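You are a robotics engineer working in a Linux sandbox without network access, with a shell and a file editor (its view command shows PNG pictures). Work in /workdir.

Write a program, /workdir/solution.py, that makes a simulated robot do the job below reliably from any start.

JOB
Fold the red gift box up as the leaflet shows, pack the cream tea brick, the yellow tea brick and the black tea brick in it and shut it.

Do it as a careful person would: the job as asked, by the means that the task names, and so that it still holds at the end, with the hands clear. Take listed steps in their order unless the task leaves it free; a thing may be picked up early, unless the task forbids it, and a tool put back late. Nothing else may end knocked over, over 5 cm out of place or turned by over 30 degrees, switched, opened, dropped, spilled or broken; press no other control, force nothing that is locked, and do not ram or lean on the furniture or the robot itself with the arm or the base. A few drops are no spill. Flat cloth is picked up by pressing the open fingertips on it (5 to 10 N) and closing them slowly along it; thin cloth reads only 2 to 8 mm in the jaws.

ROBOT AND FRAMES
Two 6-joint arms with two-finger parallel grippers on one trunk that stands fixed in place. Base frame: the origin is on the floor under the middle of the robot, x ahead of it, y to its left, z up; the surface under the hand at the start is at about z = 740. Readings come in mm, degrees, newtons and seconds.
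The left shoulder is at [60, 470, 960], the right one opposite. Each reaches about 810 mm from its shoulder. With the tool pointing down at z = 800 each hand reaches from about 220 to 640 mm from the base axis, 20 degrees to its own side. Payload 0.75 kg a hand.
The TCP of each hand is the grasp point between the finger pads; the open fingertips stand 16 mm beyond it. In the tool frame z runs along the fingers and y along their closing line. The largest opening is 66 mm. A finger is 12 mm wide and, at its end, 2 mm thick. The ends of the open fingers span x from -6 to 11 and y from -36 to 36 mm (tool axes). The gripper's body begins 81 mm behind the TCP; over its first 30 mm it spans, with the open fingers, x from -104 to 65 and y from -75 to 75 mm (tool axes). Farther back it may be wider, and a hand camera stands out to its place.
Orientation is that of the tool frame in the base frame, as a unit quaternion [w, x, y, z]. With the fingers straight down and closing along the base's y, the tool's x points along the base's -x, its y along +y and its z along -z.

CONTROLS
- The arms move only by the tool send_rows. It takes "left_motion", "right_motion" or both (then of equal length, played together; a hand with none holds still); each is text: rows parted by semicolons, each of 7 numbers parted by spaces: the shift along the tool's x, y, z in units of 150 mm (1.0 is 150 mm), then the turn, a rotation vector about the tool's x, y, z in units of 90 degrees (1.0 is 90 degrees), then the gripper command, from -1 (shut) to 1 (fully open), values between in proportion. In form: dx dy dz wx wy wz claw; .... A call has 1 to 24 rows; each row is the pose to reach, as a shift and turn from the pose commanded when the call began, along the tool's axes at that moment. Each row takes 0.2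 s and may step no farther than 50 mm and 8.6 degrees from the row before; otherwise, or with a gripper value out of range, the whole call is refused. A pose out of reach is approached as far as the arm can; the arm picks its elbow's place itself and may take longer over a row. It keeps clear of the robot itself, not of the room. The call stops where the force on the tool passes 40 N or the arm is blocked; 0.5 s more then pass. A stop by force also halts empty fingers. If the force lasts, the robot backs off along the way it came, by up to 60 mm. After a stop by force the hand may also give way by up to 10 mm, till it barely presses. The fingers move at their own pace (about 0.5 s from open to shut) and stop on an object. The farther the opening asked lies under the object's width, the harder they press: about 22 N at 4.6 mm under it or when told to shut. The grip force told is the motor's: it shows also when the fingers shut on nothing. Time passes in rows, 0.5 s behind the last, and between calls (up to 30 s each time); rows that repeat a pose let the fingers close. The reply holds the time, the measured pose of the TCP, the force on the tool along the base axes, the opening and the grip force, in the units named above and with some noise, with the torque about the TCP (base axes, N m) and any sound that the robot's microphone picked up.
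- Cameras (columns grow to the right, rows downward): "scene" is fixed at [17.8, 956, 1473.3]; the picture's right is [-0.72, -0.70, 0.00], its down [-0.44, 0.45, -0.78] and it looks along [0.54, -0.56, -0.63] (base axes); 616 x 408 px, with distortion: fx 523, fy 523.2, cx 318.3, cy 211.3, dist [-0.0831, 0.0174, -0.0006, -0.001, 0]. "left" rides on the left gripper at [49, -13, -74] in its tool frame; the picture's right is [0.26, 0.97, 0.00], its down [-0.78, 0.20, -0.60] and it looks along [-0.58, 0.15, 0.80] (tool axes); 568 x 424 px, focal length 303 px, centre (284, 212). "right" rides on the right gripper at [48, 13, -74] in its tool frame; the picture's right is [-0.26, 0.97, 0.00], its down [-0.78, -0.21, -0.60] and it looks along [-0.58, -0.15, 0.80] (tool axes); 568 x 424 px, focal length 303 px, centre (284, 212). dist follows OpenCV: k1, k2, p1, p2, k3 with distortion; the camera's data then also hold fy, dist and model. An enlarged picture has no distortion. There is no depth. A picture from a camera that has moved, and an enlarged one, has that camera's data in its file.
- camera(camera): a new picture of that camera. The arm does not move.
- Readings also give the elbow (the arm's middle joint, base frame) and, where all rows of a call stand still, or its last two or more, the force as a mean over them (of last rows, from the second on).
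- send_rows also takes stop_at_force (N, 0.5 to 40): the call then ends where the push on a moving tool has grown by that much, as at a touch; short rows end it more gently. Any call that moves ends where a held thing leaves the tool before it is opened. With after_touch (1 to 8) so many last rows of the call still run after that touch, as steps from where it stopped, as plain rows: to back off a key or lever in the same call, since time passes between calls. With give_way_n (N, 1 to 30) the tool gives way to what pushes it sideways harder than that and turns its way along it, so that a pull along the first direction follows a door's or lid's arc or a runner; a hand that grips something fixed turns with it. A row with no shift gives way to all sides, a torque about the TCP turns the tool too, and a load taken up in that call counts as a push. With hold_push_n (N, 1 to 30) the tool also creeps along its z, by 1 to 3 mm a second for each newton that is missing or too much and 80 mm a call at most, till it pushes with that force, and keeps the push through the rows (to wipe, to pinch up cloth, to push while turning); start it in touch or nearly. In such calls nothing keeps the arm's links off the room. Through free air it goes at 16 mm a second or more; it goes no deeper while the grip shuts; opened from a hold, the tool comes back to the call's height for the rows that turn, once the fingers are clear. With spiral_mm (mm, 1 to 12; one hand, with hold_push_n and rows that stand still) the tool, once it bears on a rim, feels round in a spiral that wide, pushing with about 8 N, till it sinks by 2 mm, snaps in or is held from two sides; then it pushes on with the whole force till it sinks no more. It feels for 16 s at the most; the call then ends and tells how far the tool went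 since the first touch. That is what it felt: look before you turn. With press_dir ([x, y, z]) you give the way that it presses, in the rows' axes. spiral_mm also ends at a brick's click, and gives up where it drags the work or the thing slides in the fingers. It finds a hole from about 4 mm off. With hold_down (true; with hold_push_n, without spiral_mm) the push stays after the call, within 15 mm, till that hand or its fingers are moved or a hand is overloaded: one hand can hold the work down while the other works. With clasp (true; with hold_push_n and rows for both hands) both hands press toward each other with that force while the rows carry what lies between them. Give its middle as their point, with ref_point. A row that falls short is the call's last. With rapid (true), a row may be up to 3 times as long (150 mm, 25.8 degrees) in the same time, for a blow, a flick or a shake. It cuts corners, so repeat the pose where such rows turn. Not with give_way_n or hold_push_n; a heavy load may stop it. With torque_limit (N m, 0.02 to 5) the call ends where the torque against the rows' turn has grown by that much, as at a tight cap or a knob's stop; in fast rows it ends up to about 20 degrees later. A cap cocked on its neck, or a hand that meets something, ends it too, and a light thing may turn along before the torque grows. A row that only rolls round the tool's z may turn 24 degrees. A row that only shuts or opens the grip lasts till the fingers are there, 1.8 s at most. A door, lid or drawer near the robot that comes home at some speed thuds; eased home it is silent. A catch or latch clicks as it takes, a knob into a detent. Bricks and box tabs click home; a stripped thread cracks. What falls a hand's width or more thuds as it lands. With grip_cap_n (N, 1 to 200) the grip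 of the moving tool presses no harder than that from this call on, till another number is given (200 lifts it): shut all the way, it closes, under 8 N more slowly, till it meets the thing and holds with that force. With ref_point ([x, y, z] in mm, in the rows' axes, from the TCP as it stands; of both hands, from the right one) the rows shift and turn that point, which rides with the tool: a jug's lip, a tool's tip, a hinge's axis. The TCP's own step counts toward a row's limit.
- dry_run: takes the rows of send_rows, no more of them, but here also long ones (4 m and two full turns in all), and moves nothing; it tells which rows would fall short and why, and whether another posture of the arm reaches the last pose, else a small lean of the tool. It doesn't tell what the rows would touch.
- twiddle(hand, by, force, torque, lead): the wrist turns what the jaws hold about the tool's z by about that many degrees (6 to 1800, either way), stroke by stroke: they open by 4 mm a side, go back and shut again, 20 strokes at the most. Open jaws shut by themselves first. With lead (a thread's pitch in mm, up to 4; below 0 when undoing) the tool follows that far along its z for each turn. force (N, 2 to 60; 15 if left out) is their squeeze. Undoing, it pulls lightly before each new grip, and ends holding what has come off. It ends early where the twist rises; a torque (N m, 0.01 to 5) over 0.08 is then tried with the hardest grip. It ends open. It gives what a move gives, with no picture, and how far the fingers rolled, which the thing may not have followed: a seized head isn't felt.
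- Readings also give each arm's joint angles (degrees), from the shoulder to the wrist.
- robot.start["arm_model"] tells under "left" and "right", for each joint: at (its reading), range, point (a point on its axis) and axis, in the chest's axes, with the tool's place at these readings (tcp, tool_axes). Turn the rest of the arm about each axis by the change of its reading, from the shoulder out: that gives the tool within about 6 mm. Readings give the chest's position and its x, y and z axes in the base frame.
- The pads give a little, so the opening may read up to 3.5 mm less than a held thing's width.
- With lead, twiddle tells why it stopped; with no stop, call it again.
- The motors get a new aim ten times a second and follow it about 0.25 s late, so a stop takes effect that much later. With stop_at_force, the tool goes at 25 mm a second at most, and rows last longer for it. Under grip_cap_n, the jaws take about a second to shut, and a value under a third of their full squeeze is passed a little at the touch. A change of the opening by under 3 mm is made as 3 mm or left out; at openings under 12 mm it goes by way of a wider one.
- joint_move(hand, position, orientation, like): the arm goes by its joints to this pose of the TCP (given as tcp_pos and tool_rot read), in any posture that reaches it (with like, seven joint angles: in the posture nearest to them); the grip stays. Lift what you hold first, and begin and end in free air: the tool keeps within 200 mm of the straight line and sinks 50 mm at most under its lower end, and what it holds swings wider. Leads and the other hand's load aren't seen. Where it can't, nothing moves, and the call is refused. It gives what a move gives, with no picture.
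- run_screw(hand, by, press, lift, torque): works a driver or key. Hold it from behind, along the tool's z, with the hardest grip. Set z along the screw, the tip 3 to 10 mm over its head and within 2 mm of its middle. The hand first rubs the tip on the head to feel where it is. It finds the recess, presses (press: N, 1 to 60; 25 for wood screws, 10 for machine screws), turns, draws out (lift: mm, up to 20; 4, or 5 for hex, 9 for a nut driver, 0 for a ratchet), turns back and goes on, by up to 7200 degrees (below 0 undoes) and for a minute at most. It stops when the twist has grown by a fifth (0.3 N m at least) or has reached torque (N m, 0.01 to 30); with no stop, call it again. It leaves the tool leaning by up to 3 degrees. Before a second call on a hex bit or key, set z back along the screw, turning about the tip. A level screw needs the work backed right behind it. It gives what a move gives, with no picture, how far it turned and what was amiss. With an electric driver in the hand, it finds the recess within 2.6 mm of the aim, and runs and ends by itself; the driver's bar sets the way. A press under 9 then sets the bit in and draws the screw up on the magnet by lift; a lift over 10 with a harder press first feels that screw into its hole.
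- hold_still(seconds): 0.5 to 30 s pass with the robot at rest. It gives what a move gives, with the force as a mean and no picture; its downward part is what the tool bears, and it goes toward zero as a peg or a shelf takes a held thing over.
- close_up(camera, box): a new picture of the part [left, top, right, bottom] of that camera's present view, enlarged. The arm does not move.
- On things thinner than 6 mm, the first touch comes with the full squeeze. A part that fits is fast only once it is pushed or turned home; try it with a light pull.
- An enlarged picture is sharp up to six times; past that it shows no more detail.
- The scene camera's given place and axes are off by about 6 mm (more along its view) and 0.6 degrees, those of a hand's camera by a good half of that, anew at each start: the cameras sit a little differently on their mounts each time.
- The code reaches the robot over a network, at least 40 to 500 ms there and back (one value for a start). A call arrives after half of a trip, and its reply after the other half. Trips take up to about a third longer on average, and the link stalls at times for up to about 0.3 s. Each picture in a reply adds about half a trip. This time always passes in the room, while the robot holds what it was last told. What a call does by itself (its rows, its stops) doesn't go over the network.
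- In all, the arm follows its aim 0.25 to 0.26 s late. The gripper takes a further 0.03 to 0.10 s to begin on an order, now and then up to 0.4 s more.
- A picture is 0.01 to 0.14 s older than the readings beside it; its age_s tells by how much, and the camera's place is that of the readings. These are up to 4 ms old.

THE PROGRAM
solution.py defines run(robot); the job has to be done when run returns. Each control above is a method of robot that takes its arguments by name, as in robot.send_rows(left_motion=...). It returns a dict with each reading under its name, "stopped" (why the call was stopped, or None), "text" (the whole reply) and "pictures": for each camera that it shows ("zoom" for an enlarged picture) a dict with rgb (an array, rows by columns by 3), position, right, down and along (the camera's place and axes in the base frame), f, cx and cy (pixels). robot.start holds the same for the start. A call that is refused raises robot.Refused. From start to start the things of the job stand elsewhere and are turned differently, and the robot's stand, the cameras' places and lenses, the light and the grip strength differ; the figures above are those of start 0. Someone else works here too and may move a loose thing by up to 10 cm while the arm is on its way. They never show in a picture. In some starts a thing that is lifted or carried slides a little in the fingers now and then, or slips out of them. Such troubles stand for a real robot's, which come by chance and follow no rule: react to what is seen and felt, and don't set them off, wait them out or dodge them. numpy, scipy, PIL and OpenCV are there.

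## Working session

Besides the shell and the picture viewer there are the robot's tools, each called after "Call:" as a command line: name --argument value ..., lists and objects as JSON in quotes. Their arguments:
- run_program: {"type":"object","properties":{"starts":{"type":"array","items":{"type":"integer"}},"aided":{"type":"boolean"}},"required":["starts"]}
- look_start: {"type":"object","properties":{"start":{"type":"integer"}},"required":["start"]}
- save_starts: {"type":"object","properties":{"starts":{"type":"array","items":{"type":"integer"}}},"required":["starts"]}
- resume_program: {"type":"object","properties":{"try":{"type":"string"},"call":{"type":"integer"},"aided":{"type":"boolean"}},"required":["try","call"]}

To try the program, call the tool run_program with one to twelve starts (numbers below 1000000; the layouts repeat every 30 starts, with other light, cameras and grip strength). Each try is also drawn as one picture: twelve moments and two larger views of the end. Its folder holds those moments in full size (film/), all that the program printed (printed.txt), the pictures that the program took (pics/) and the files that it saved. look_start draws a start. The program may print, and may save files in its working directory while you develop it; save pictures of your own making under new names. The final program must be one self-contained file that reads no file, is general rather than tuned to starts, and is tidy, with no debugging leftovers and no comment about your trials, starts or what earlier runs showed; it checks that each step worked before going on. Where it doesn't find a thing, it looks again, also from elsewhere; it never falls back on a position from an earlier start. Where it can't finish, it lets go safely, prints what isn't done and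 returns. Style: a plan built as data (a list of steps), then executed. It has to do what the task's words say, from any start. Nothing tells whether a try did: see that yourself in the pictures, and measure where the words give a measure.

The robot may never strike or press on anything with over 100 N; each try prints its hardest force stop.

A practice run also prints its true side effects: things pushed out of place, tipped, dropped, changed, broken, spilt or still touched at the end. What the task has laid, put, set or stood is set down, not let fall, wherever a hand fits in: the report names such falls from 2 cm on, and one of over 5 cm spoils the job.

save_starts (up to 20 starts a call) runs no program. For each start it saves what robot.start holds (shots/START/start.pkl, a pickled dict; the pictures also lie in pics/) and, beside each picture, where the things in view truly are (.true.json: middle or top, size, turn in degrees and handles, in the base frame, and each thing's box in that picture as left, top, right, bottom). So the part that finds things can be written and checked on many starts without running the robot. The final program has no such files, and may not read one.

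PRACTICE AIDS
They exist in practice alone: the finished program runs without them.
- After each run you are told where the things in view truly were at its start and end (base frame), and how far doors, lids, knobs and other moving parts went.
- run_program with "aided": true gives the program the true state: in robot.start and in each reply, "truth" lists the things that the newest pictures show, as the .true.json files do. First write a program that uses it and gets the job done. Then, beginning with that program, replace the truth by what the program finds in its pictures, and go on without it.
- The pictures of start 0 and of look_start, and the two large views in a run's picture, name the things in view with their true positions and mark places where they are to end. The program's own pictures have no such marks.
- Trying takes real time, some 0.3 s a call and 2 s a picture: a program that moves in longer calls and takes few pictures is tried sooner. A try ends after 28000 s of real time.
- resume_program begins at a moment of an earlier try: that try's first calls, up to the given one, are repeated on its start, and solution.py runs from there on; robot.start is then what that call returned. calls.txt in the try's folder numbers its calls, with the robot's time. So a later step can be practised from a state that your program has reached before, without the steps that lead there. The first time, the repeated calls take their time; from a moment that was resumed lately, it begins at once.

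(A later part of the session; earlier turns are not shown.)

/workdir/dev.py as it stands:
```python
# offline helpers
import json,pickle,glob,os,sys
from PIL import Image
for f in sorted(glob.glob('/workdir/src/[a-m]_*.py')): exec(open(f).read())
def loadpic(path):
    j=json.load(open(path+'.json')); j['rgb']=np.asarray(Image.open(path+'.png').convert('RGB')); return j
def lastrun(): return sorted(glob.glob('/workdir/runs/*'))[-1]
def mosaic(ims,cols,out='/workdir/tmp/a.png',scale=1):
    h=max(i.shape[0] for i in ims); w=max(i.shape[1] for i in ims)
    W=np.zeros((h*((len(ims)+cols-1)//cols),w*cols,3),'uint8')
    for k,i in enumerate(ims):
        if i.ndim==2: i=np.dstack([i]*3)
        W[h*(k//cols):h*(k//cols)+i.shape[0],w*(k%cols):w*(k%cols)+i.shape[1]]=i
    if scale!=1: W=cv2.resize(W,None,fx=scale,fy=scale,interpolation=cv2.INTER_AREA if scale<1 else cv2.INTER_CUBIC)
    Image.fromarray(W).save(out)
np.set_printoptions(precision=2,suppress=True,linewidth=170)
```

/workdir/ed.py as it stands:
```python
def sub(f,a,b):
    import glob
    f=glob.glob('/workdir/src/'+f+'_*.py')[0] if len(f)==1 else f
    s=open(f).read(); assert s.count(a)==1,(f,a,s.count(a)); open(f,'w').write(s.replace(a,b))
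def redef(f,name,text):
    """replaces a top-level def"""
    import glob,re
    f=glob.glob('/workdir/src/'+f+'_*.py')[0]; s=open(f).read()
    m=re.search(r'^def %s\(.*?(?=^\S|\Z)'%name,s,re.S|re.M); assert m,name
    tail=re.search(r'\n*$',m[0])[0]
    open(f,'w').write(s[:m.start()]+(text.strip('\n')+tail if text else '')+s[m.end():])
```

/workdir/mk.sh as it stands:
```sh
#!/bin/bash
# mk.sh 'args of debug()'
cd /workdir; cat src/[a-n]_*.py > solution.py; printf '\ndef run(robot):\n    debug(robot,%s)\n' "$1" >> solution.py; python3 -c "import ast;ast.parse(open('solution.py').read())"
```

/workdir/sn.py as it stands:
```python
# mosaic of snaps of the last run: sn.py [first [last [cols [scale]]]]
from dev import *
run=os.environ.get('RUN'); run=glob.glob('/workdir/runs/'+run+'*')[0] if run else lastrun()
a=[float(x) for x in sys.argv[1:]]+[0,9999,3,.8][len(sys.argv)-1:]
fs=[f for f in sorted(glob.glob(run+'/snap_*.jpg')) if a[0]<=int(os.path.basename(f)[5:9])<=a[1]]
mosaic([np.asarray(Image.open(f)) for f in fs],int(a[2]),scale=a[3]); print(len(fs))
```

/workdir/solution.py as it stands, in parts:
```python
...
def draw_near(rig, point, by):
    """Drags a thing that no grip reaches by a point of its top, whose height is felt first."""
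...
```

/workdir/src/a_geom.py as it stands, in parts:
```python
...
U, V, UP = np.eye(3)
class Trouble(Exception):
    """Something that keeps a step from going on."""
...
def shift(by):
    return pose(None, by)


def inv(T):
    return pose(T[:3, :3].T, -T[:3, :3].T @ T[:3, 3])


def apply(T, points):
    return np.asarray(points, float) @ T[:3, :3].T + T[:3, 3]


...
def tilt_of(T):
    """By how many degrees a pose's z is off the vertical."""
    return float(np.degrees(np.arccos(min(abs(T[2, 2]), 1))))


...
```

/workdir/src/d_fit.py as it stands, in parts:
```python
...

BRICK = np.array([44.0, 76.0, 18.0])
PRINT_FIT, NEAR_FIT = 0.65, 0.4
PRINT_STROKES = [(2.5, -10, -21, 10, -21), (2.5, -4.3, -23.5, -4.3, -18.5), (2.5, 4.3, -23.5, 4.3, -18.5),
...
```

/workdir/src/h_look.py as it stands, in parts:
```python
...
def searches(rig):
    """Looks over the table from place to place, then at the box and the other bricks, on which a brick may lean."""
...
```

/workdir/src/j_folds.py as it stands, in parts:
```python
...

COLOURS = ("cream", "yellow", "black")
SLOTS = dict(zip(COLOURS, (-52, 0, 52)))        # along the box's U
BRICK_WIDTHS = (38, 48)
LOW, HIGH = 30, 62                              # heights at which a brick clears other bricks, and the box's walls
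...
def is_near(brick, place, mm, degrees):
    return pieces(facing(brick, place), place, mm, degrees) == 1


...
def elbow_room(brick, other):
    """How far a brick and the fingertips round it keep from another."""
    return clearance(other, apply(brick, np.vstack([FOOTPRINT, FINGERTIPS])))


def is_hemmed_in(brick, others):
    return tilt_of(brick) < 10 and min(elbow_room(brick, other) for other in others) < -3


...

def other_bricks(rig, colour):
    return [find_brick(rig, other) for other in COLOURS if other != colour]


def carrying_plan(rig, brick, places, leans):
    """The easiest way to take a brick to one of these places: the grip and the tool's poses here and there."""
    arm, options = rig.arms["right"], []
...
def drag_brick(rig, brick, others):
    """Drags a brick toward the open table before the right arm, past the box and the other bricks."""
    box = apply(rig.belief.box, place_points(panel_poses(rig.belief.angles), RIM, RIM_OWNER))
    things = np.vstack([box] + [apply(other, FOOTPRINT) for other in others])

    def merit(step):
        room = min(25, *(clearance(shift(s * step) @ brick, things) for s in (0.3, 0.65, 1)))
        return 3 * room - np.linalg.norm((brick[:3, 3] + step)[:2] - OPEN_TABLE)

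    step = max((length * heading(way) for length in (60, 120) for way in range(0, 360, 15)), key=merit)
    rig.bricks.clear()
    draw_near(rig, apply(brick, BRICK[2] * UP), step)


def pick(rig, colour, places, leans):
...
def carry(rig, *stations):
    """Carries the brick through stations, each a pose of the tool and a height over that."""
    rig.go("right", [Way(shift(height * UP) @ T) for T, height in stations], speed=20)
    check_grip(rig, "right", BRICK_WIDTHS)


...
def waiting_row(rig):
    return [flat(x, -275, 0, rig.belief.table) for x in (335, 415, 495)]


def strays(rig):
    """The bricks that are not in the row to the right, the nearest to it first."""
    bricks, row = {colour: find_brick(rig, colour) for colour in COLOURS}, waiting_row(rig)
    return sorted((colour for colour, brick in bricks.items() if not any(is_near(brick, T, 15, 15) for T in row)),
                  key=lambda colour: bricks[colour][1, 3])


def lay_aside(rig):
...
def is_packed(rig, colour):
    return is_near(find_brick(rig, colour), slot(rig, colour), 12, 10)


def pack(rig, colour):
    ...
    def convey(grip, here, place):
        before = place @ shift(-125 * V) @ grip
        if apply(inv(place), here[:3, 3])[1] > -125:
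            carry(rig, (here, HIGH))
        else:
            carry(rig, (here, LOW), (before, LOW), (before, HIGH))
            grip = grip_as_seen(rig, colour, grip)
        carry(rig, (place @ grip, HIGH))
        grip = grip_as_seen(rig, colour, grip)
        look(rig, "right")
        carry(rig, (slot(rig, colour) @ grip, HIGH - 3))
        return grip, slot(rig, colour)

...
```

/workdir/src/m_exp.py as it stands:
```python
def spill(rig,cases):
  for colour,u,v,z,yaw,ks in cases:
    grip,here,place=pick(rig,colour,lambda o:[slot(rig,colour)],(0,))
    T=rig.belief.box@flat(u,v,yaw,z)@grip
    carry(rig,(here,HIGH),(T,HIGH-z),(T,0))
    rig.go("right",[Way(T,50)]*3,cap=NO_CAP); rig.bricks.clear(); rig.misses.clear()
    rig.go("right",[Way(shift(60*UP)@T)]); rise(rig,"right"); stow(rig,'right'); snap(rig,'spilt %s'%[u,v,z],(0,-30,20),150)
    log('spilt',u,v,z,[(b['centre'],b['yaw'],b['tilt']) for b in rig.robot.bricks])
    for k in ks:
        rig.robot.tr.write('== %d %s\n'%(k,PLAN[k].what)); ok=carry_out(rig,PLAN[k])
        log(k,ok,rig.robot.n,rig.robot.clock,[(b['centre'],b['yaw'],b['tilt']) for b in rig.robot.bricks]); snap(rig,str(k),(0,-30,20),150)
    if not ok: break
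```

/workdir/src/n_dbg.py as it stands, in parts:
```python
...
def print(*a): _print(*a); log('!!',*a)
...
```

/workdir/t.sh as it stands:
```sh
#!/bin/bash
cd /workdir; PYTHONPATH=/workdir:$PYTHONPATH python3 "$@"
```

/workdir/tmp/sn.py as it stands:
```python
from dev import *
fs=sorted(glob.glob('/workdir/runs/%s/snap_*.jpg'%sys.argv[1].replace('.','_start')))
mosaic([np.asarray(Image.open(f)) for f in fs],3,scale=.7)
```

```bash
cd /workdir && cat > tmp/e6.py <<'EOF'
from ed import *
redef('h','find_brick','''def find_bricks(rig, colours=COLOURS):
    """The right hand searches till it is known where these bricks lie, or till no place is left to look at."""
    for search in searches(rig):
        if set(colours) <= set(rig.bricks):
            return
        try:
            search()
        except Trouble as trouble:
            print(f"looking for the bricks: {trouble}")


def find_brick(rig, colour):
    find_bricks(rig, [colour])
    if colour not in rig.bricks:
        raise Trouble(f"the {colour} brick is nowhere in sight")
    return rig.bricks[colour]
''')
sub('j','''COLOURS = ("cream", "yellow", "black")
''','')
sub('d','''BRICK = np.array([44.0, 76.0, 18.0])
''','''COLOURS = ("cream", "yellow", "black")
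BRICK = np.array([44.0, 76.0, 18.0])
''')
redef('j','is_hemmed_in','''def is_hemmed_in(brick, others):
    return tilt_of(brick) < 10 and any(elbow_room(brick, other) < -3 and (brick - other)[2, 3] < 10 for other in others)
''')
redef('j','other_bricks','''def other_bricks(rig, colour):
    """Where the other bricks lie; one that is nowhere in sight is taken to be under this one."""
    under = find_brick(rig, colour) @ shift(-BRICK[2] * UP)
    find_bricks(rig)
    return [rig.bricks.get(other, under) for other in COLOURS if other != colour]
''')
redef('j','strays','''def strays(rig):
    """The bricks that are not in the row to the right, the nearest to it first and the unseen ones last."""
    find_bricks(rig)
    waiting = [colour for colour, brick in rig.bricks.items() if any(is_near(brick, T, 15, 15) for T in waiting_row(rig))]
    return sorted((colour for colour in COLOURS if colour not in waiting),
                  key=lambda colour: rig.bricks[colour][1, 3] if colour in rig.bricks else np.inf)
''')
sub('j','''        before = place @ shift(-125 * V) @ grip
        if apply(inv(place), here[:3, 3])[1] > -125:
            carry(rig, (here, HIGH))
        else:
            carry(rig, (here, LOW), (before, LOW), (before, HIGH))
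''','''        u, v, _ = apply(inv(place), here[:3, 3])
        if v > -125:
            carry(rig, (here, HIGH))
        else:
            out, before = (place @ shift((along, -125, 0)) @ grip for along in (u, 0))
            carry(rig, (here, LOW), (out, LOW), (before, LOW), (before, HIGH))
''')
EOF
./t.sh tmp/e6.py; sed -n '/^def pack/,/^def count_bricks/p' src/j_folds.py; ./mk.sh 'ck=("127.1003",928),stop=24,tries=3,after=lambda rig:spill(rig,[("yellow",-41,-207,30,0,[24]),("yellow",-71,-160,30,20,[24]),("yellow",-63,-197,30,15,[24,25])])'
```

```text
def pack(rig, colour):
    """Sets a brick on the box's floor. It crosses the front wall straight before its place, after a look at the grip."""
    def convey(grip, here, place):
        u, v, _ = apply(inv(place), here[:3, 3])
        if v > -125:
            carry(rig, (here, HIGH))
        else:
            out, before = (place @ shift((along, -125, 0)) @ grip for along in (u, 0))
            carry(rig, (here, LOW), (out, LOW), (before, LOW), (before, HIGH))
            grip = grip_as_seen(rig, colour, grip)
        carry(rig, (place @ grip, HIGH))
        grip = grip_as_seen(rig, colour, grip)
        look(rig, "right")
        carry(rig, (slot(rig, colour) @ grip, HIGH - 3))
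        return grip, slot(rig, colour)

    if not (is_packed(rig, colour) and is_hemmed_in(rig.bricks[colour], other_bricks(rig, colour))):
        move_brick(rig, colour, lambda others: [slot(rig, colour)], (0, -15, 15, 28, -28), convey)


def count_bricks(rig):
```

Call:
resume_program --try "127_start1003" --call 928 --aided true

```text
start 1003: the program ran to its end; ended at 4261 s after 1084 calls; force stops 0; side effects: none; picture: runs/133_start1003/film.png
truly, at the start (base frame, mm): red gift box middle [295.0, 214.0, 741.0], turned 11.0 degrees; tea brick middle [382.0, -250.0, 749.0], turned -97.0 degrees; red gift box inside top [295.0, 216.0, 743.0], turned 11.0 degrees; tea brick middle [337.0, -158.0, 749.0], turned -96.0 degrees; tea brick middle [402.0, 14.0, 749.0], turned 14.0 degrees; red gift box right side middle [417.0, 238.0, 741.0], turned to 0.0 degrees (shut 90.0, open 0.0); red gift box right front ear middle [433.0, 152.0, 741.0], turned to -0.0 degrees (shut 90.0, open 0.0); red gift box front wall middle [311.0, 132.0, 741.0], turned to -0.0 degrees (shut 90.0, open 0.0); red gift box wall top middle [316.0, 106.0, 741.0], turned to -0.0 degrees (shut 90.0, open 0.0); red gift box right back ear middle [401.0, 320.0, 741.0], turned to 0.0 degrees (shut 90.0, open 0.0); red gift box back wall middle [280.0, 297.0, 741.0], turned to -0.0 degrees (shut 90.0, open 0.0); red gift box inner wall middle [321.0, 81.0, 741.0], turned to -0.0 degrees (shut 90.0, open 0.0); red gift box right lid wing middle [376.0, 399.0, 741.0], turned to 0.0 degrees (shut 90.0, open 0.0); red gift box left side middle [173.0, 191.0, 741.0], turned to 0.0 degrees (shut 90.0, open 0.0); red gift box lid middle [265.0, 375.0, 741.0], turned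 to -0.0 degrees (shut 90.0, open 0.0); red gift box left front ear middle [190.0, 106.0, 741.0], turned to -0.0 degrees (shut 90.0, open 0.0)
truly, at the end (base frame, mm): red gift box middle [406.0, -63.0, 741.0], turned 4.0 degrees; tea brick middle [349.0, -65.0, 752.0], turned -178.0 degrees; red gift box inside top [406.0, -61.0, 743.0], turned 4.0 degrees; tea brick middle [400.0, -71.0, 752.0], turned 178.0 degrees; tea brick middle [459.0, -67.0, 752.0], turned 1.0 degrees; red gift box wall top middle [410.0, -121.0, 787.0], turned to 88.4 degrees (shut 90.0, open 0.0); red gift box right lid wing middle [493.0, 63.0, 826.0], turned to 93.5 degrees (shut 90.0, open 0.0); red gift box lid flap middle [394.0, 94.0, 877.0], turned to 56.2 degrees (shut 90.0, open 0.0); red gift box right side middle [507.0, -55.0, 764.0], turned to 90.7 degrees (shut 90.0, open 0.0); red gift box inner wall middle [410.0, -117.0, 765.0], turned to 90.7 degrees (shut 90.0, open 0.0); red gift box front wall middle [410.0, -124.0, 764.0], turned to 89.4 degrees (shut 90.0, open 0.0); red gift box right back ear middle [478.0, -4.0, 764.0], turned to 100.6 degrees (shut 90.0, open 0.0); red gift box lid middle [396.0, 68.0, 814.0], turned to 18.1 degrees (shut 90.0, open 0.0); red gift box back wall middle [400.0, 17.0, 755.0], turned to 36.4 degrees (shut 90.0, open 0.0); red gift box left front ear middle [337.0, -126.0, 764.0], turned to 89.6 degrees (shut 90.0, open 0.0); red gift box left lid wing middle [300.0, 49.0, 826.0], turned to 90.2 degrees (shut 90.0, open 0.0)
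truly, parts that move: red gift box right side turns from 90 (shut) to 0 (open) degrees: 0 at the start, 0 to 90.9 on the way, 90.7 at the end; red gift box right front ear turns from 90 (shut) to 0 (open) degrees: -0 at the start, -0 to 89.6 on the way, 89.6 at the end; red gift box front wall turns from 90 (shut) to 0 (open) degrees: -0 at the start, -0 to 89.4 on the way, 89.4 at the end; red gift box wall top turns from 90 (shut) to 0 (open) degrees: -0 at the start, -0 to 88.4 on the way, 88.4 at the end; red gift box right back ear turns from 90 (shut) to 0 (open) degrees: 0 at the start, 0 to 100.6 on the way, 100.6 at the end; red gift box back wall turns from 90 (shut) to 0 (open) degrees: -0 at the start, -0 to 36.4 on the way, 36.4 at the end; red gift box inner wall turns from 90 (shut) to 0 (open) degrees: -0 at the start, -0 to 90.7 on the way, 90.7 at the end; red gift box right lid wing turns from 90 (shut) to 0 (open) degrees: 0 at the start, 0 to 93.5 on the way, 93.5 at the end
```

```bash
cd /workdir; cat runs/133_start1003/log.txt | cut -c1-250; ./t.sh tmp/sn.py 133.1003; grep -v "allows\|stow\|face\|look_over\|spot $" runs/133_start1003/trace.txt | awk '/^   spot/{if(keep)print;next}{keep=/spot<pick|leaning|grip_as/; if(/pick<move|leaning|drag_brick|== |lower/)print}' | cut -c1-170 | head -90
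```

```text
spilt -41 -207 30 [([356.0, -70.0, 752.0], -177.0, 0), ([382.0, -275.0, 749.0], -180.0, 0), ([336.0, -279.0, 749.0], 0.0, 0)]
24 True 1000 1624.8 [([352.0, -70.0, 752.0], -178.0, 0), ([405.0, -70.0, 752.0], -178.0, 0), ([336.0, -279.0, 749.0], 0.0, 0)]
spilt -71 -160 30 [([352.0, -70.0, 752.0], -178.0, 0), ([340.0, -224.0, 762.0], -160.0, 18), ([336.0, -279.0, 749.0], 0.0, 0)]
24 True 1478 2928.6 [([349.0, -70.0, 752.0], -180.0, 0), ([406.0, -67.0, 752.0], -177.0, 0), ([335.0, -280.0, 749.0], 0.0, 0)]
spilt -63 -197 30 [([349.0, -70.0, 752.0], -180.0, 0), ([348.0, -268.0, 767.0], -163.0, 0), ([335.0, -280.0, 749.0], 0.0, 0)]
24 True 1991 4232.4 [([349.0, -65.0, 752.0], -178.0, 0), ([406.0, -71.0, 752.0], -179.0, 0), ([264.0, -289.0, 749.0], 5.0, 0)]
25 True 2011 4260.5 [([349.0, -65.0, 752.0], -178.0, 0), ([400.0, -71.0, 752.0], 178.0, 0), ([459.0, -67.0, 752.0], 1.0, 0)]
   spot yellow [ 413. -278.] err [-3.   1.9 -0.6] -1 tilt 0(0); black [ 334. -277.] err [-2.   2.2 -0.6] -1 tilt 0(0)
== 24 pack the yellow brick
961 1572s send<draw_near<drag_brick r[-34 -206 17] lag[1 1 1] w0.0 F[2 1 9 26] | 
962 1575s send<draw_near<drag_brick r[ 54 -124 17] lag[0 1 0] w0.0 F[-13 -11 15 25] | 
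986 1607s spot<pick<move_brick | 
   spot yellow [ 466. -188.] err [-2.5  1.  -0.7] 0 tilt 0(0)
987 1609s send<pick<move_brick r[ 56 -121 23] lag[1 0 1] w53.8 F[2 2 4 0] | 
988 1610s send<pick<move_brick r[ 55 -121 5] lag[1 0 1] w53.8 F[2 0 2 0] | 
989 1612s send<pick<move_brick r[ 56 -121 4] lag[0 0 2] w43.4 F[0 0 5 13] | 
   spot yellow [ 408. -191.] err [-2.7  1.2 -1.4] 0 tilt 3(0)
   spot yellow [404. -66.] err [-3.1  2.2 -0.4] -0 tilt 3(1)
996 1620s send<lower<move_brick r[0 1 7] lag[1 1 2] w43.4 F[-3 -3 6 13] | 
   spot yellow [403. -68.] err [-2.   1.7 -0.6] -0 tilt 0(0); cream [349. -68.] err [-2.5  2.2 -0.6] -0 tilt 0(0)
== 24 pack the yellow brick
1129 1795s look_for_leaning<find_bricks<other_bricks | 
   spot cream [344. -64.] err [ -6.5   4.9 -10.1] 0 tilt 10(0)
1133 1828s look_for_leaning<find_bricks<other_bricks | 
   spot cream [350. -65.] err [-2.2  4.4 -8.9] -1 tilt 3(0)
1137 1862s look_for_leaning<find_bricks<other_bricks | 
1141 1888s look_for_leaning<find_bricks<other_bricks | 
   spot cream [345. -66.] err [-5.   2.9 -3.1] 1 tilt 15(0)
1145 1921s look_for_leaning<find_bricks<other_bricks | 
   spot cream [348. -67.] err [-3.7  2.3 -3.1] 0 tilt 5(0)
1149 1954s look_for_leaning<find_bricks<other_bricks | 
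1153 1982s look_for_leaning<find_bricks<other_bricks | 
   spot cream [348. -65.] err [-3.4  3.  -2.7] 1 tilt 11(0)
1157 2016s look_for_leaning<find_bricks<other_bricks | 
   spot yellow [ 337. -224.] err [-2.5  2.4 -7.3] 0 tilt 14(18)
1163 2056s spot<pick<move_brick | 
1279 2211s look_for_leaning<find_bricks<other_bricks | 
   spot cream [345. -63.] err [-5.8  5.4 -9.6] 0 tilt 9(0)
1283 2244s look_for_leaning<find_bricks<other_bricks | 
   spot cream [350. -65.] err [-2.4  4.5 -8.2] -1 tilt 4(0)
1287 2278s look_for_leaning<find_bricks<other_bricks | 
1291 2306s look_for_leaning<find_bricks<other_bricks | 
   spot cream [345. -66.] err [-5.1  3.  -2.4] 0 tilt 15(0)
1295 2338s look_for_leaning<find_bricks<other_bricks | 
   spot cream [348. -67.] err [-3.3  2.3 -1.8] 0 tilt 6(0)
1299 2371s look_for_leaning<find_bricks<other_bricks | 
1303 2403s look_for_leaning<find_bricks<other_bricks | 
   spot cream [347. -66.] err [-4.3  2.6 -1.7] 1 tilt 10(0)
1307 2437s look_for_leaning<find_bricks<other_bricks | 
   spot yellow [ 339. -217.] err [-1.3  5.6 -5.5] 2 tilt 9(18)
1314 2477s spot<pick<move_brick | 
1320 2487s look_for_leaning<pick<move_brick | 
   spot yellow [ 339. -216.] err [-1.7  6.3 -3.2] 1 tilt 13(18)
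   spot cream [350. -67.] err [-2.   3.  -3.6] -2 tilt 0(0)
   spot yellow [ 338. -215.] err [ -2.    9.  -13.6] 4 tilt 0(18)
   spot cream [350. -67.] err [-2.   3.  -3.6] -1 tilt 0(0)
   spot yellow [ 344. -218.] err [  4.5   5.5 -13.6] 5 tilt 0(18); cream [351. -66.] err [-1.   3.5 -3.6] -1 tilt 0(0)
   spot cream [350. -67.] err [-1.5  3.  -3.6] -1 tilt 0(0)
   spot cream [349. -68.] err [-3.   2.5 -3.6] 1 tilt 0(0)
   spot yellow [ 338. -214.] err [ -2.5   9.5 -13.6] 4 tilt 0(18)
   spot cream [350. -68.] err [-2.5  2.  -3.6] 0 tilt 0(0)
   spot cream [350. -67.] err [-1.5  3.  -3.6] 0 tilt 0(0); yellow [ 346. -220.] err [  5.5   3.5 -13.6] 8 tilt 0(18)
   spot cream [350. -67.] err [-2.5  3.  -3.6] 2 tilt 0(0)
1422 2647s look_for_leaning<find_bricks<other_bricks | 
   spot cream [345. -64.] err [-5.9  4.9 -8.6] 0 tilt 8(0)
1426 2676s look_for_leaning<find_bricks<other_bricks | 
   spot cream [351. -65.] err [-1.8  4.3 -8.6] -1 tilt 5(0)
1430 2710s look_for_leaning<find_bricks<other_bricks | 
1434 2732s look_for_leaning<find_bricks<other_bricks | 
   spot cream [345. -66.] err [-5.   3.  -3.1] 0 tilt 14(0)
1438 2762s look_for_leaning<find_bricks<other_bricks | 
   spot cream [348. -67.] err [-3.2  2.5 -1.9] 0 tilt 6(0)
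1442 2794s look_for_leaning<find_bricks<other_bricks | 
1446 2821s look_for_leaning<find_bricks<other_bricks | 
   spot yellow [ 337. -224.] err [-2.4  2.4 -6.3] -0 tilt 15(18); black [ 333. -282.] err [ -2.7  -1.  -11.1] -0 tilt 10(0)
1452 2861s spot<pick<move_brick | 
1457 2870s look_for_leaning<pick<move_brick | 
   spot yellow [ 338. -224.] err [-2.3  2.5 -6.1] -0 tilt 16(18); black [ 333. -281.] err [ -2.6  -0.8 -11. ] 0 tilt 9(0)
1464 2910s spot<pick<move_brick | 
   spot yellow [ 337. -224.] err [-2.9  1.8 -3.3] -1 tilt 14(18)
1465 2912s send<pick<move_brick r[-72 -146 32] lag[0 -1 1] w54.2 F[1 0 4 0] | 
1466 2913s send<pick<move_brick r[-72 -151 16] lag[-1 -1 1] w54.2 F[3 4 4 0] | 
1467 2915s send<pick<move_brick r[-72 -152 14] lag[-1 0 3] w43.6 F[-2 -1 4 12] | 
   spot yellow [ 406. -195.] err [-3.2  1.8 -2.5] -2 tilt 3(5)
   spot yellow [404. -68.] err [-3.1  1.6 -2. ] -1 tilt 4(6)
1474 2924s send<lower<move_brick r[0 4 7] lag[1 -1 2] w43.6 F[3 3 4 12] | 
   spot yellow [404. -66.] err [-2.   1.5 -0.6] -0 tilt 0(0)
== 24 pack the yellow brick
1607 3094s look_for_leaning<find_bricks<other_bricks | 
   spot cream [343. -64.] err [-5.3  4.9 -9.8] 1 tilt 9(0)
1611 3125s look_for_leaning<find_bricks<other_bricks | 
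   spot cream [347. -65.] err [-1.9  4.5 -9.4] -0 tilt 4(0)
1615 3159s look_for_leaning<find_bricks<other_bricks | 
1619 3180s look_for_leaning<find_bricks<other_bricks | 
   spot cream [342. -67.] err [-4.3  2.2 -2.4] 1 tilt 16(0)
1623 3211s look_for_leaning<find_bricks<other_bricks | 
   spot cream [347. -67.] err [-2.2  2.3 -1.9] 1 tilt 6(0)
```

View /workdir/tmp/a.png

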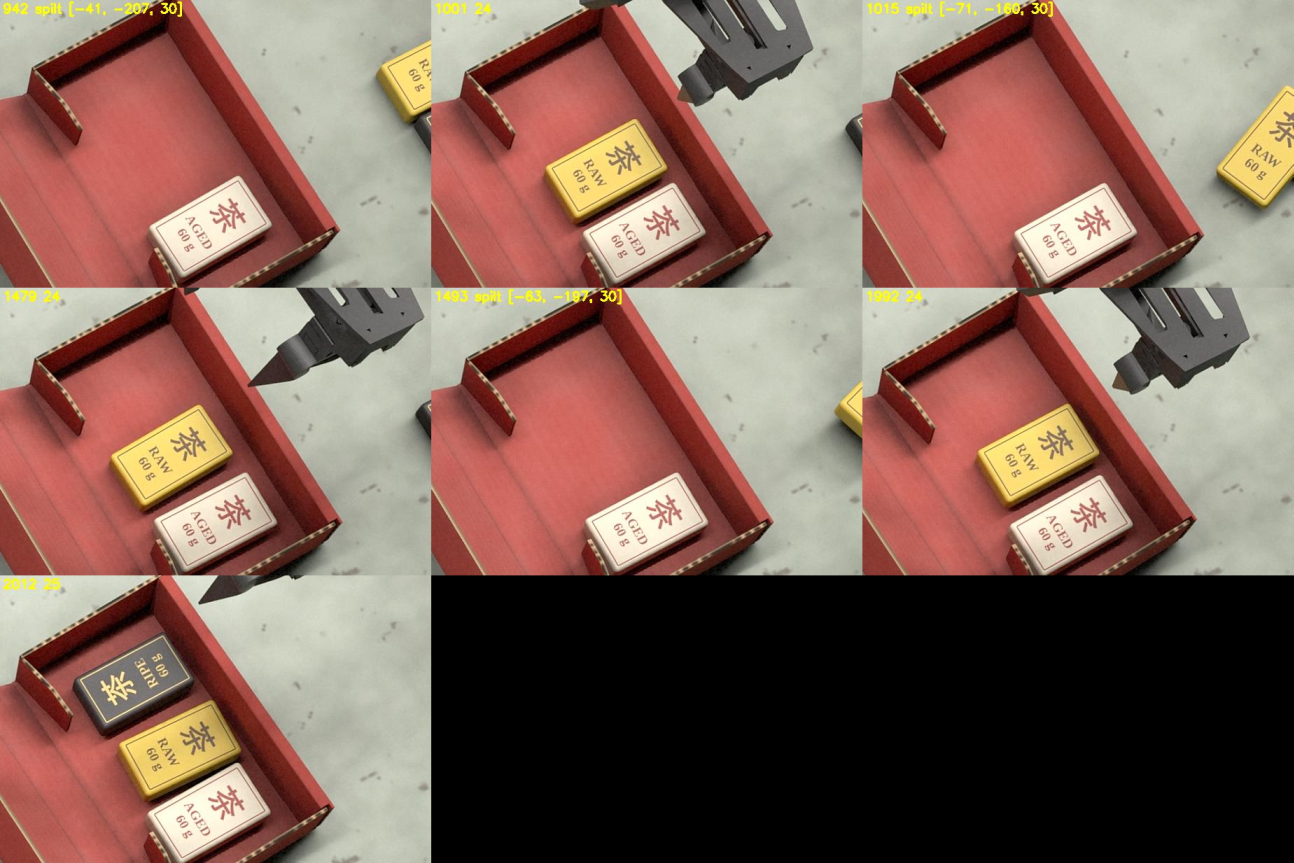

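```bash
cd /workdir && cat > tmp/e7.py <<'EOF'
from ed import *
sub('j','''    under = find_brick(rig, colour) @ shift(-BRICK[2] * UP)
    find_bricks(rig)
''','''    under = find_brick(rig, colour) @ shift(-BRICK[2] * UP)
''')
sub('j','''    draw_near(rig, apply(brick, BRICK[2] * UP), step)
''','''    draw_near(rig, apply(brick, BRICK[2] * UP), step)
    find_bricks(rig)
''')
sub('j','''    if not (is_packed(rig, colour) and is_hemmed_in(''','''    find_bricks(rig)
    if not (is_packed(rig, colour) and is_hemmed_in(''')
sub('j','''    """Sets a brick on the box's floor. It crosses the front wall straight before its place, after a look at the grip."""''',
'''    """Sets a brick on the box's floor, unless it lies there already with no room for the fingers.

    It crosses the front wall straight before its place, after a look at the grip.
    """''')
EOF
./t.sh tmp/e7.py; rm src/m_exp.py
cat > fin.sh <<'EOF'
#!/bin/bash
cd /workdir; cat src/[a-k]_*.py > solution.py; awk 'length>128' solution.py
python3 - <<'E'
import ast,re,collections
s=open('solution.py').read(); t=ast.parse(s); c=collections.Counter(re.findall(r'\w+',s))
names=[n.name for n in ast.walk(t) if isinstance(n,(ast.FunctionDef,ast.ClassDef))]+[x.id for n in t.body if isinstance(n,ast.Assign) for x in ast.walk(n.targets[0]) if isinstance(x,ast.Name)]
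print('unused',[n for n in names if c[n]<2],len(s.splitlines()),'lines')
E
EOF
chmod +x fin.sh; ./fin.sh; sed -n '/^# -* the bricks$/,/^def pick/p' src/j_folds.py | head -60
```

```text
unused [] 2413 lines
# ---------------------------------------------------------------- the bricks

SLOTS = dict(zip(COLOURS, (-52, 0, 52)))        # along the box's U
BRICK_WIDTHS = (38, 48)
LOW, HIGH = 30, 62                              # heights at which a brick clears other bricks, and the box's walls
OPEN_TABLE = np.array([400.0, -150.0])
FOOTPRINT = block(np.linspace(-22, 22, 5), np.linspace(-38, 38, 7), (0,))
FINGERTIPS = block((-29, 29), (-5, 5), (0,))


def brick_grip(lean):
    """In the brick's frame; the hand's camera is on its +y side."""
    return tip_at(leaning(90, lean, -90), 6 * UP)


def facing(T, other):
    """A brick's pose, half turned if that brings it nearer to another."""
    return max((T, T @ flat(0, 0, 180)), key=lambda option: option[:3, 0] @ other[:3, 0])


def is_near(brick, place, mm, degrees):
    return pieces(facing(brick, place), place, mm, degrees) == 1


def clearance(brick, points):
    """How far these points keep from a brick's sides."""
    return (np.abs(apply(inv(brick), points)[:, :2]) - BRICK[:2] / 2).max(1).min()


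def elbow_room(brick, other):
    """How far a brick and the fingertips round it keep from another."""
    return clearance(other, apply(brick, np.vstack([FOOTPRINT, FINGERTIPS])))


def is_hemmed_in(brick, others):
    return tilt_of(brick) < 10 and any(elbow_room(brick, other) < -3 and (brick - other)[2, 3] < 10 for other in others)


def is_on_floor(rig, brick):
    return bool(np.all(np.abs(apply(inv(rig.belief.box), brick[:3, 3]))[:2] < PANELS["floor"].outline.max(0)))


def other_bricks(rig, colour):
    """Where the other bricks lie; one that is nowhere in sight is taken to be under this one."""
    under = find_brick(rig, colour) @ shift(-BRICK[2] * UP)
    return [rig.bricks.get(other, under) for other in COLOURS if other != colour]


def carrying_plan(rig, brick, places, leans):
    """The easiest way to take a brick to one of these places: the grip and the tool's poses here and there."""
    arm, options = rig.arms["right"], []
    for lean, turn, place in product(leans, (0, 180), places):
        grip = brick_grip(lean)
        here, there = brick @ flat(0, 0, turn) @ grip, place @ grip
        poses = [shift(up * UP) @ blend(here, there, s) for s, up in ((0, 0), (0, 45), (0.5, 45), (1, 45), (1, 0))]
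        roll = abs(arm.chain.inverse(here)[0][5] - arm.chain.inverse(there)[0][5])
        if roll < 170 and all(arm.room(T) > 3 and space(T) > 10 for T in poses):
            options.append((max(tilt_of(here), tilt_of(there)) + roll / 20, (grip, here, there)))
    for grip, here, there in easiest_first(options):
        if can_travel(rig, "right", [Way(shift(up * UP) @ here, FULL_OPENING) for up in (45, 0)]):
```

Call:
run_program --starts '[74,76,79,80,81,82,86,87,89,90,103,91]'

```text
start 74: the program ran to its end; ended at 1959 s after 1064 calls; force stops 0; side effects: none; picture: runs/134_start74/film.png
truly, at the start (base frame, mm): red gift box middle [372.0, 212.0, 741.0], turned -50.0 degrees; tea brick middle [383.0, -64.0, 749.0], turned 30.0 degrees; red gift box inside top [373.0, 213.0, 743.0], turned -50.0 degrees; tea brick middle [396.0, -184.0, 749.0], turned -58.0 degrees; tea brick middle [596.0, -49.0, 749.0], turned 42.0 degrees; red gift box front wall middle [307.0, 158.0, 741.0], turned to -0.0 degrees (shut 90.0, open 0.0); red gift box wall top middle [287.0, 142.0, 741.0], turned to -0.0 degrees (shut 90.0, open 0.0); red gift box inner wall middle [268.0, 126.0, 741.0], turned to -0.0 degrees (shut 90.0, open 0.0); red gift box right front ear middle [384.0, 61.0, 741.0], turned to -0.0 degrees (shut 90.0, open 0.0); red gift box right side middle [451.0, 116.0, 741.0], turned to 0.0 degrees (shut 90.0, open 0.0); red gift box left front ear middle [226.0, 252.0, 741.0], turned to -0.0 degrees (shut 90.0, open 0.0); red gift box back wall middle [437.0, 266.0, 741.0], turned to -0.0 degrees (shut 90.0, open 0.0); red gift box left side middle [293.0, 308.0, 741.0], turned to 0.0 degrees (shut 90.0, open 0.0); red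 gift box right back ear middle [515.0, 170.0, 741.0], turned to 0.0 degrees (shut 90.0, open 0.0); red gift box left back ear middle [357.0, 361.0, 741.0], turned to 0.0 degrees (shut 90.0, open 0.0); red gift box lid middle [498.0, 316.0, 741.0], turned to -0.0 degrees (shut 90.0, open 0.0)
truly, at the end (base frame, mm): red gift box middle [397.0, -68.0, 741.0], turned 0.0 degrees; red gift box wall top middle [397.0, -126.0, 787.0], turned to 83.9 degrees (shut 90.0, open 0.0); red gift box left lid wing middle [301.0, -64.0, 770.0], turned to 93.4 degrees (shut 90.0, open 0.0); red gift box left side middle [295.0, -68.0, 764.0], turned to 90.1 degrees (shut 90.0, open 0.0); red gift box lid flap middle [397.0, -118.0, 768.0], turned to 86.5 degrees (shut 90.0, open 0.0); red gift box front wall middle [397.0, -129.0, 764.0], turned to 89.4 degrees (shut 90.0, open 0.0); red gift box inner wall middle [397.0, -122.0, 765.0], turned to 95.2 degrees (shut 90.0, open 0.0); red gift box lid middle [397.0, -61.0, 786.0], turned to 93.0 degrees (shut 90.0, open 0.0); red gift box back wall middle [396.0, -5.0, 764.0], turned to 87.2 degrees (shut 90.0, open 0.0); red gift box right side middle [498.0, -67.0, 764.0], turned to 90.9 degrees (shut 90.0, open 0.0)
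truly, parts that move: red gift box front wall turns from 90 (shut) to 0 (open) degrees: -0 at the start, -0 to 90.6 on the way, 89.4 at the end; red gift box wall top turns from 90 (shut) to 0 (open) degrees: -0 at the start, -0 to 98.7 on the way, 83.9 at the end; red gift box inner wall turns from 90 (shut) to 0 (open) degrees: -0 at the start, -0 to 109.8 on the way, 95.2 at the end; red gift box right front ear turns from 90 (shut) to 0 (open) degrees: -0 at the start, -72.4 to 135.9 on the way, 89.6 at the end; red gift box right side turns from 90 (shut) to 0 (open) degrees: 0 at the start, -0.5 to 159.4 on the way, 90.9 at the end; red gift box left front ear turns from 90 (shut) to 0 (open) degrees: -0 at the start, -65.3 to 135.8 on the way, 89.6 at the end; red gift box back wall turns from 90 (shut) to 0 (open) degrees: -0 at the start, -2.6 to 90.8 on the way, 87.2 at the end; red gift box left side turns from 90 (shut) to 0 (open) degrees: 0 at the start, -1.9 to 157.8 on the way, 90.1 at the end
lay the second brick aside: the right hand does not hold what it should (opening 0 mm)
fold the left wing up: the check shows it not done
The box is folded, packed and shut.

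start 76: the program ran to its end; ended at 1925 s after 1100 calls; force stops 0; side effects: none; picture: runs/134_start76/film.png
truly, at the start (base frame, mm): red gift box middle [312.0, 222.0, 741.0], turned -167.0 degrees; tea brick middle [357.0, -197.0, 749.0], turned -175.0 degrees; red gift box inside top [312.0, 221.0, 743.0], turned -167.0 degrees; tea brick middle [226.0, -208.0, 749.0], turned -130.0 degrees; tea brick middle [450.0, -139.0, 749.0], turned -119.0 degrees; red gift box back wall middle [330.0, 140.0, 741.0], turned to -0.0 degrees (shut 90.0, open 0.0); red gift box left back ear middle [451.0, 168.0, 741.0], turned to 0.0 degrees (shut 90.0, open 0.0); red gift box left side middle [433.0, 250.0, 741.0], turned to 0.0 degrees (shut 90.0, open 0.0); red gift box lid middle [348.0, 63.0, 741.0], turned to -0.0 degrees (shut 90.0, open 0.0); red gift box left lid wing middle [459.0, 85.0, 741.0], turned to 0.0 degrees (shut 90.0, open 0.0); red gift box front wall middle [293.0, 305.0, 741.0], turned to -0.0 degrees (shut 90.0, open 0.0); red gift box left front ear middle [414.0, 334.0, 741.0], turned to -0.0 degrees (shut 90.0, open 0.0); red gift box wall top middle [288.0, 330.0, 741.0], turned to -0.0 degrees (shut 90.0, open 0.0); red gift box right back ear middle [209.0, 113.0, 741.0], turned to 0.0 degrees (shut 90.0, open 0.0); red gift box right side middle [191.0, 195.0, 741.0], turned to 0.0 degrees (shut 90.0, open 0.0); red gift box lid flap middle [364.0, -10.0, 741.0], turned to 0.0 degrees (shut 90.0, open 0.0)
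truly, at the end (base frame, mm): red gift box middle [405.0, -81.0, 741.0], turned 0.0 degrees; red gift box wall top middle [405.0, -140.0, 787.0], turned to 89.1 degrees (shut 90.0, open 0.0); red gift box left lid wing middle [309.0, -77.0, 769.0], turned to 91.6 degrees (shut 90.0, open 0.0); red gift box left side middle [303.0, -82.0, 764.0], turned to 89.5 degrees (shut 90.0, open 0.0); red gift box front wall middle [405.0, -143.0, 764.0], turned to 89.3 degrees (shut 90.0, open 0.0); red gift box lid flap middle [405.0, -131.0, 766.0], turned to 85.8 degrees (shut 90.0, open 0.0); red gift box inner wall middle [405.0, -136.0, 765.0], turned to 90.0 degrees (shut 90.0, open 0.0); red gift box lid middle [405.0, -74.0, 786.0], turned to 93.7 degrees (shut 90.0, open 0.0); red gift box back wall middle [405.0, -19.0, 764.0], turned to 87.2 degrees (shut 90.0, open 0.0); red gift box right side middle [507.0, -81.0, 764.0], turned to 89.9 degrees (shut 90.0, open 0.0); leaflet middle [682.0, 468.0, 873.0], turned -84.0 degrees
truly, parts that move: red gift box back wall turns from 90 (shut) to 0 (open) degrees: -0 at the start, -2.9 to 90.7 on the way, 87.2 at the end; red gift box left back ear turns from 90 (shut) to 0 (open) degrees: 0 at the start, -69.1 to 172 on the way, 89.4 at the end; red gift box left side turns from 90 (shut) to 0 (open) degrees: 0 at the start, -1.1 to 158.2 on the way, 89.5 at the end; red gift box lid turns from 90 (shut) to 0 (open) degrees: -0 at the start, -0 to 93.7 on the way, 93.7 at the end; red gift box left lid wing turns from 90 (shut) to 0 (open) degrees: 0 at the start, 0 to 172 on the way, 91.6 at the end; red gift box front wall turns from 90 (shut) to 0 (open) degrees: -0 at the start, -0 to 90.8 on the way, 89.3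 at the end; red gift box left front ear turns from 90 (shut) to 0 (open) degrees: -0 at the start, -69.1 to 135.9 on the way, 89.6 at the end; red gift box wall top turns from 90 (shut) to 0 (open) degrees: -0 at the start, -0 to 98.6 on the way, 89.1 at the end
fold the right wing up: the check shows it not done
The box is folded, packed and shut.

start 79: the program ran to its end; ended at 1815 s after 1012 calls; force stops 0; side effects: none; picture: runs/134_start79/film.png
truly, at the start (base frame, mm): red gift box middle [427.0, 210.0, 741.0], turned 11.0 degrees; tea brick middle [281.0, 23.0, 749.0], turned 180.0 degrees; red gift box inside top [427.0, 212.0, 743.0], turned 11.0 degrees; tea brick middle [527.0, -58.0, 749.0], turned 179.0 degrees; tea brick middle [269.0, -119.0, 749.0], turned 175.0 degrees; red gift box back wall middle [411.0, 293.0, 741.0], turned to -0.0 degrees (shut 90.0, open 0.0); red gift box left side middle [306.0, 186.0, 741.0], turned to 0.0 degrees (shut 90.0, open 0.0); red gift box left back ear middle [290.0, 268.0, 741.0], turned to 0.0 degrees (shut 90.0, open 0.0); red gift box lid middle [396.0, 370.0, 741.0], turned to -0.0 degrees (shut 90.0, open 0.0); red gift box front wall middle [444.0, 127.0, 741.0], turned to -0.0 degrees (shut 90.0, open 0.0); red gift box right side middle [549.0, 234.0, 741.0], turned to 0.0 degrees (shut 90.0, open 0.0); red gift box right back ear middle [533.0, 316.0, 741.0], turned to 0.0 degrees (shut 90.0, open 0.0); red gift box wall top middle [449.0, 102.0, 741.0], turned to -0.0 degrees (shut 90.0, open 0.0); red gift box left lid wing middle [284.0, 351.0, 741.0], turned to 0.0 degrees (shut 90.0, open 0.0); red gift box left front ear middle [322.0, 101.0, 741.0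], turned to -0.0 degrees (shut 90.0, open 0.0); red gift box right lid wing middle [507.0, 395.0, 741.0], turned to 0.0 degrees (shut 90.0, open 0.0)
truly, at the end (base frame, mm): red gift box middle [411.0, -78.0, 741.0], turned 0.0 degrees; red gift box wall top middle [411.0, -136.0, 787.0], turned to 87.3 degrees (shut 90.0, open 0.0); red gift box left lid wing middle [315.0, -73.0, 770.0], turned to 93.8 degrees (shut 90.0, open 0.0); red gift box left side middle [310.0, -78.0, 764.0], turned to 90.1 degrees (shut 90.0, open 0.0); red gift box lid flap middle [411.0, -128.0, 768.0], turned to 86.5 degrees (shut 90.0, open 0.0); red gift box front wall middle [411.0, -140.0, 764.0], turned to 89.3 degrees (shut 90.0, open 0.0); red gift box inner wall middle [411.0, -133.0, 765.0], turned to 91.8 degrees (shut 90.0, open 0.0); red gift box lid middle [411.0, -71.0, 786.0], turned to 93.0 degrees (shut 90.0, open 0.0); red gift box back wall middle [411.0, -15.0, 764.0], turned to 87.2 degrees (shut 90.0, open 0.0); red gift box right side middle [512.0, -78.0, 764.0], turned to 90.8 degrees (shut 90.0, open 0.0); leaflet middle [728.0, 492.0, 873.0], turned -92.0 degrees
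truly, parts that move: red gift box back wall turns from 90 (shut) to 0 (open) degrees: -0 at the start, -1.4 to 90.8 on the way, 87.2 at the end; red gift box left side turns from 90 (shut) to 0 (open) degrees: 0 at the start, -2.3 to 158.8 on the way, 90.1 at the end; red gift box left back ear turns from 90 (shut) to 0 (open) degrees: 0 at the start, -71 to 172 on the way, 89.4 at the end; red gift box lid turns from 90 (shut) to 0 (open) degrees: -0 at the start, -0 to 93 on the way, 93 at the end; red gift box front wall turns from 90 (shut) to 0 (open) degrees: -0 at the start, -0 to 90.6 on the way, 89.3 at the end; red gift box right side turns from 90 (shut) to 0 (open) degrees: 0 at the start, -0.5 to 156.4 on the way, 90.8 at the end; red gift box right back ear turns from 90 (shut) to 0 (open) degrees: 0 at the start, -62.2 to 172 on the way, 89.7 at the end; red gift box wall top turns from 90 (shut) to 0 (open) degrees: -0 at the start, -0 to 98.6 on the way, 87.3 at the end
The box is folded, packed and shut.

start 80: the program ran to its end; ended at 1756 s after 997 calls; force stops 0; side effects: none; picture: runs/134_start80/film.png
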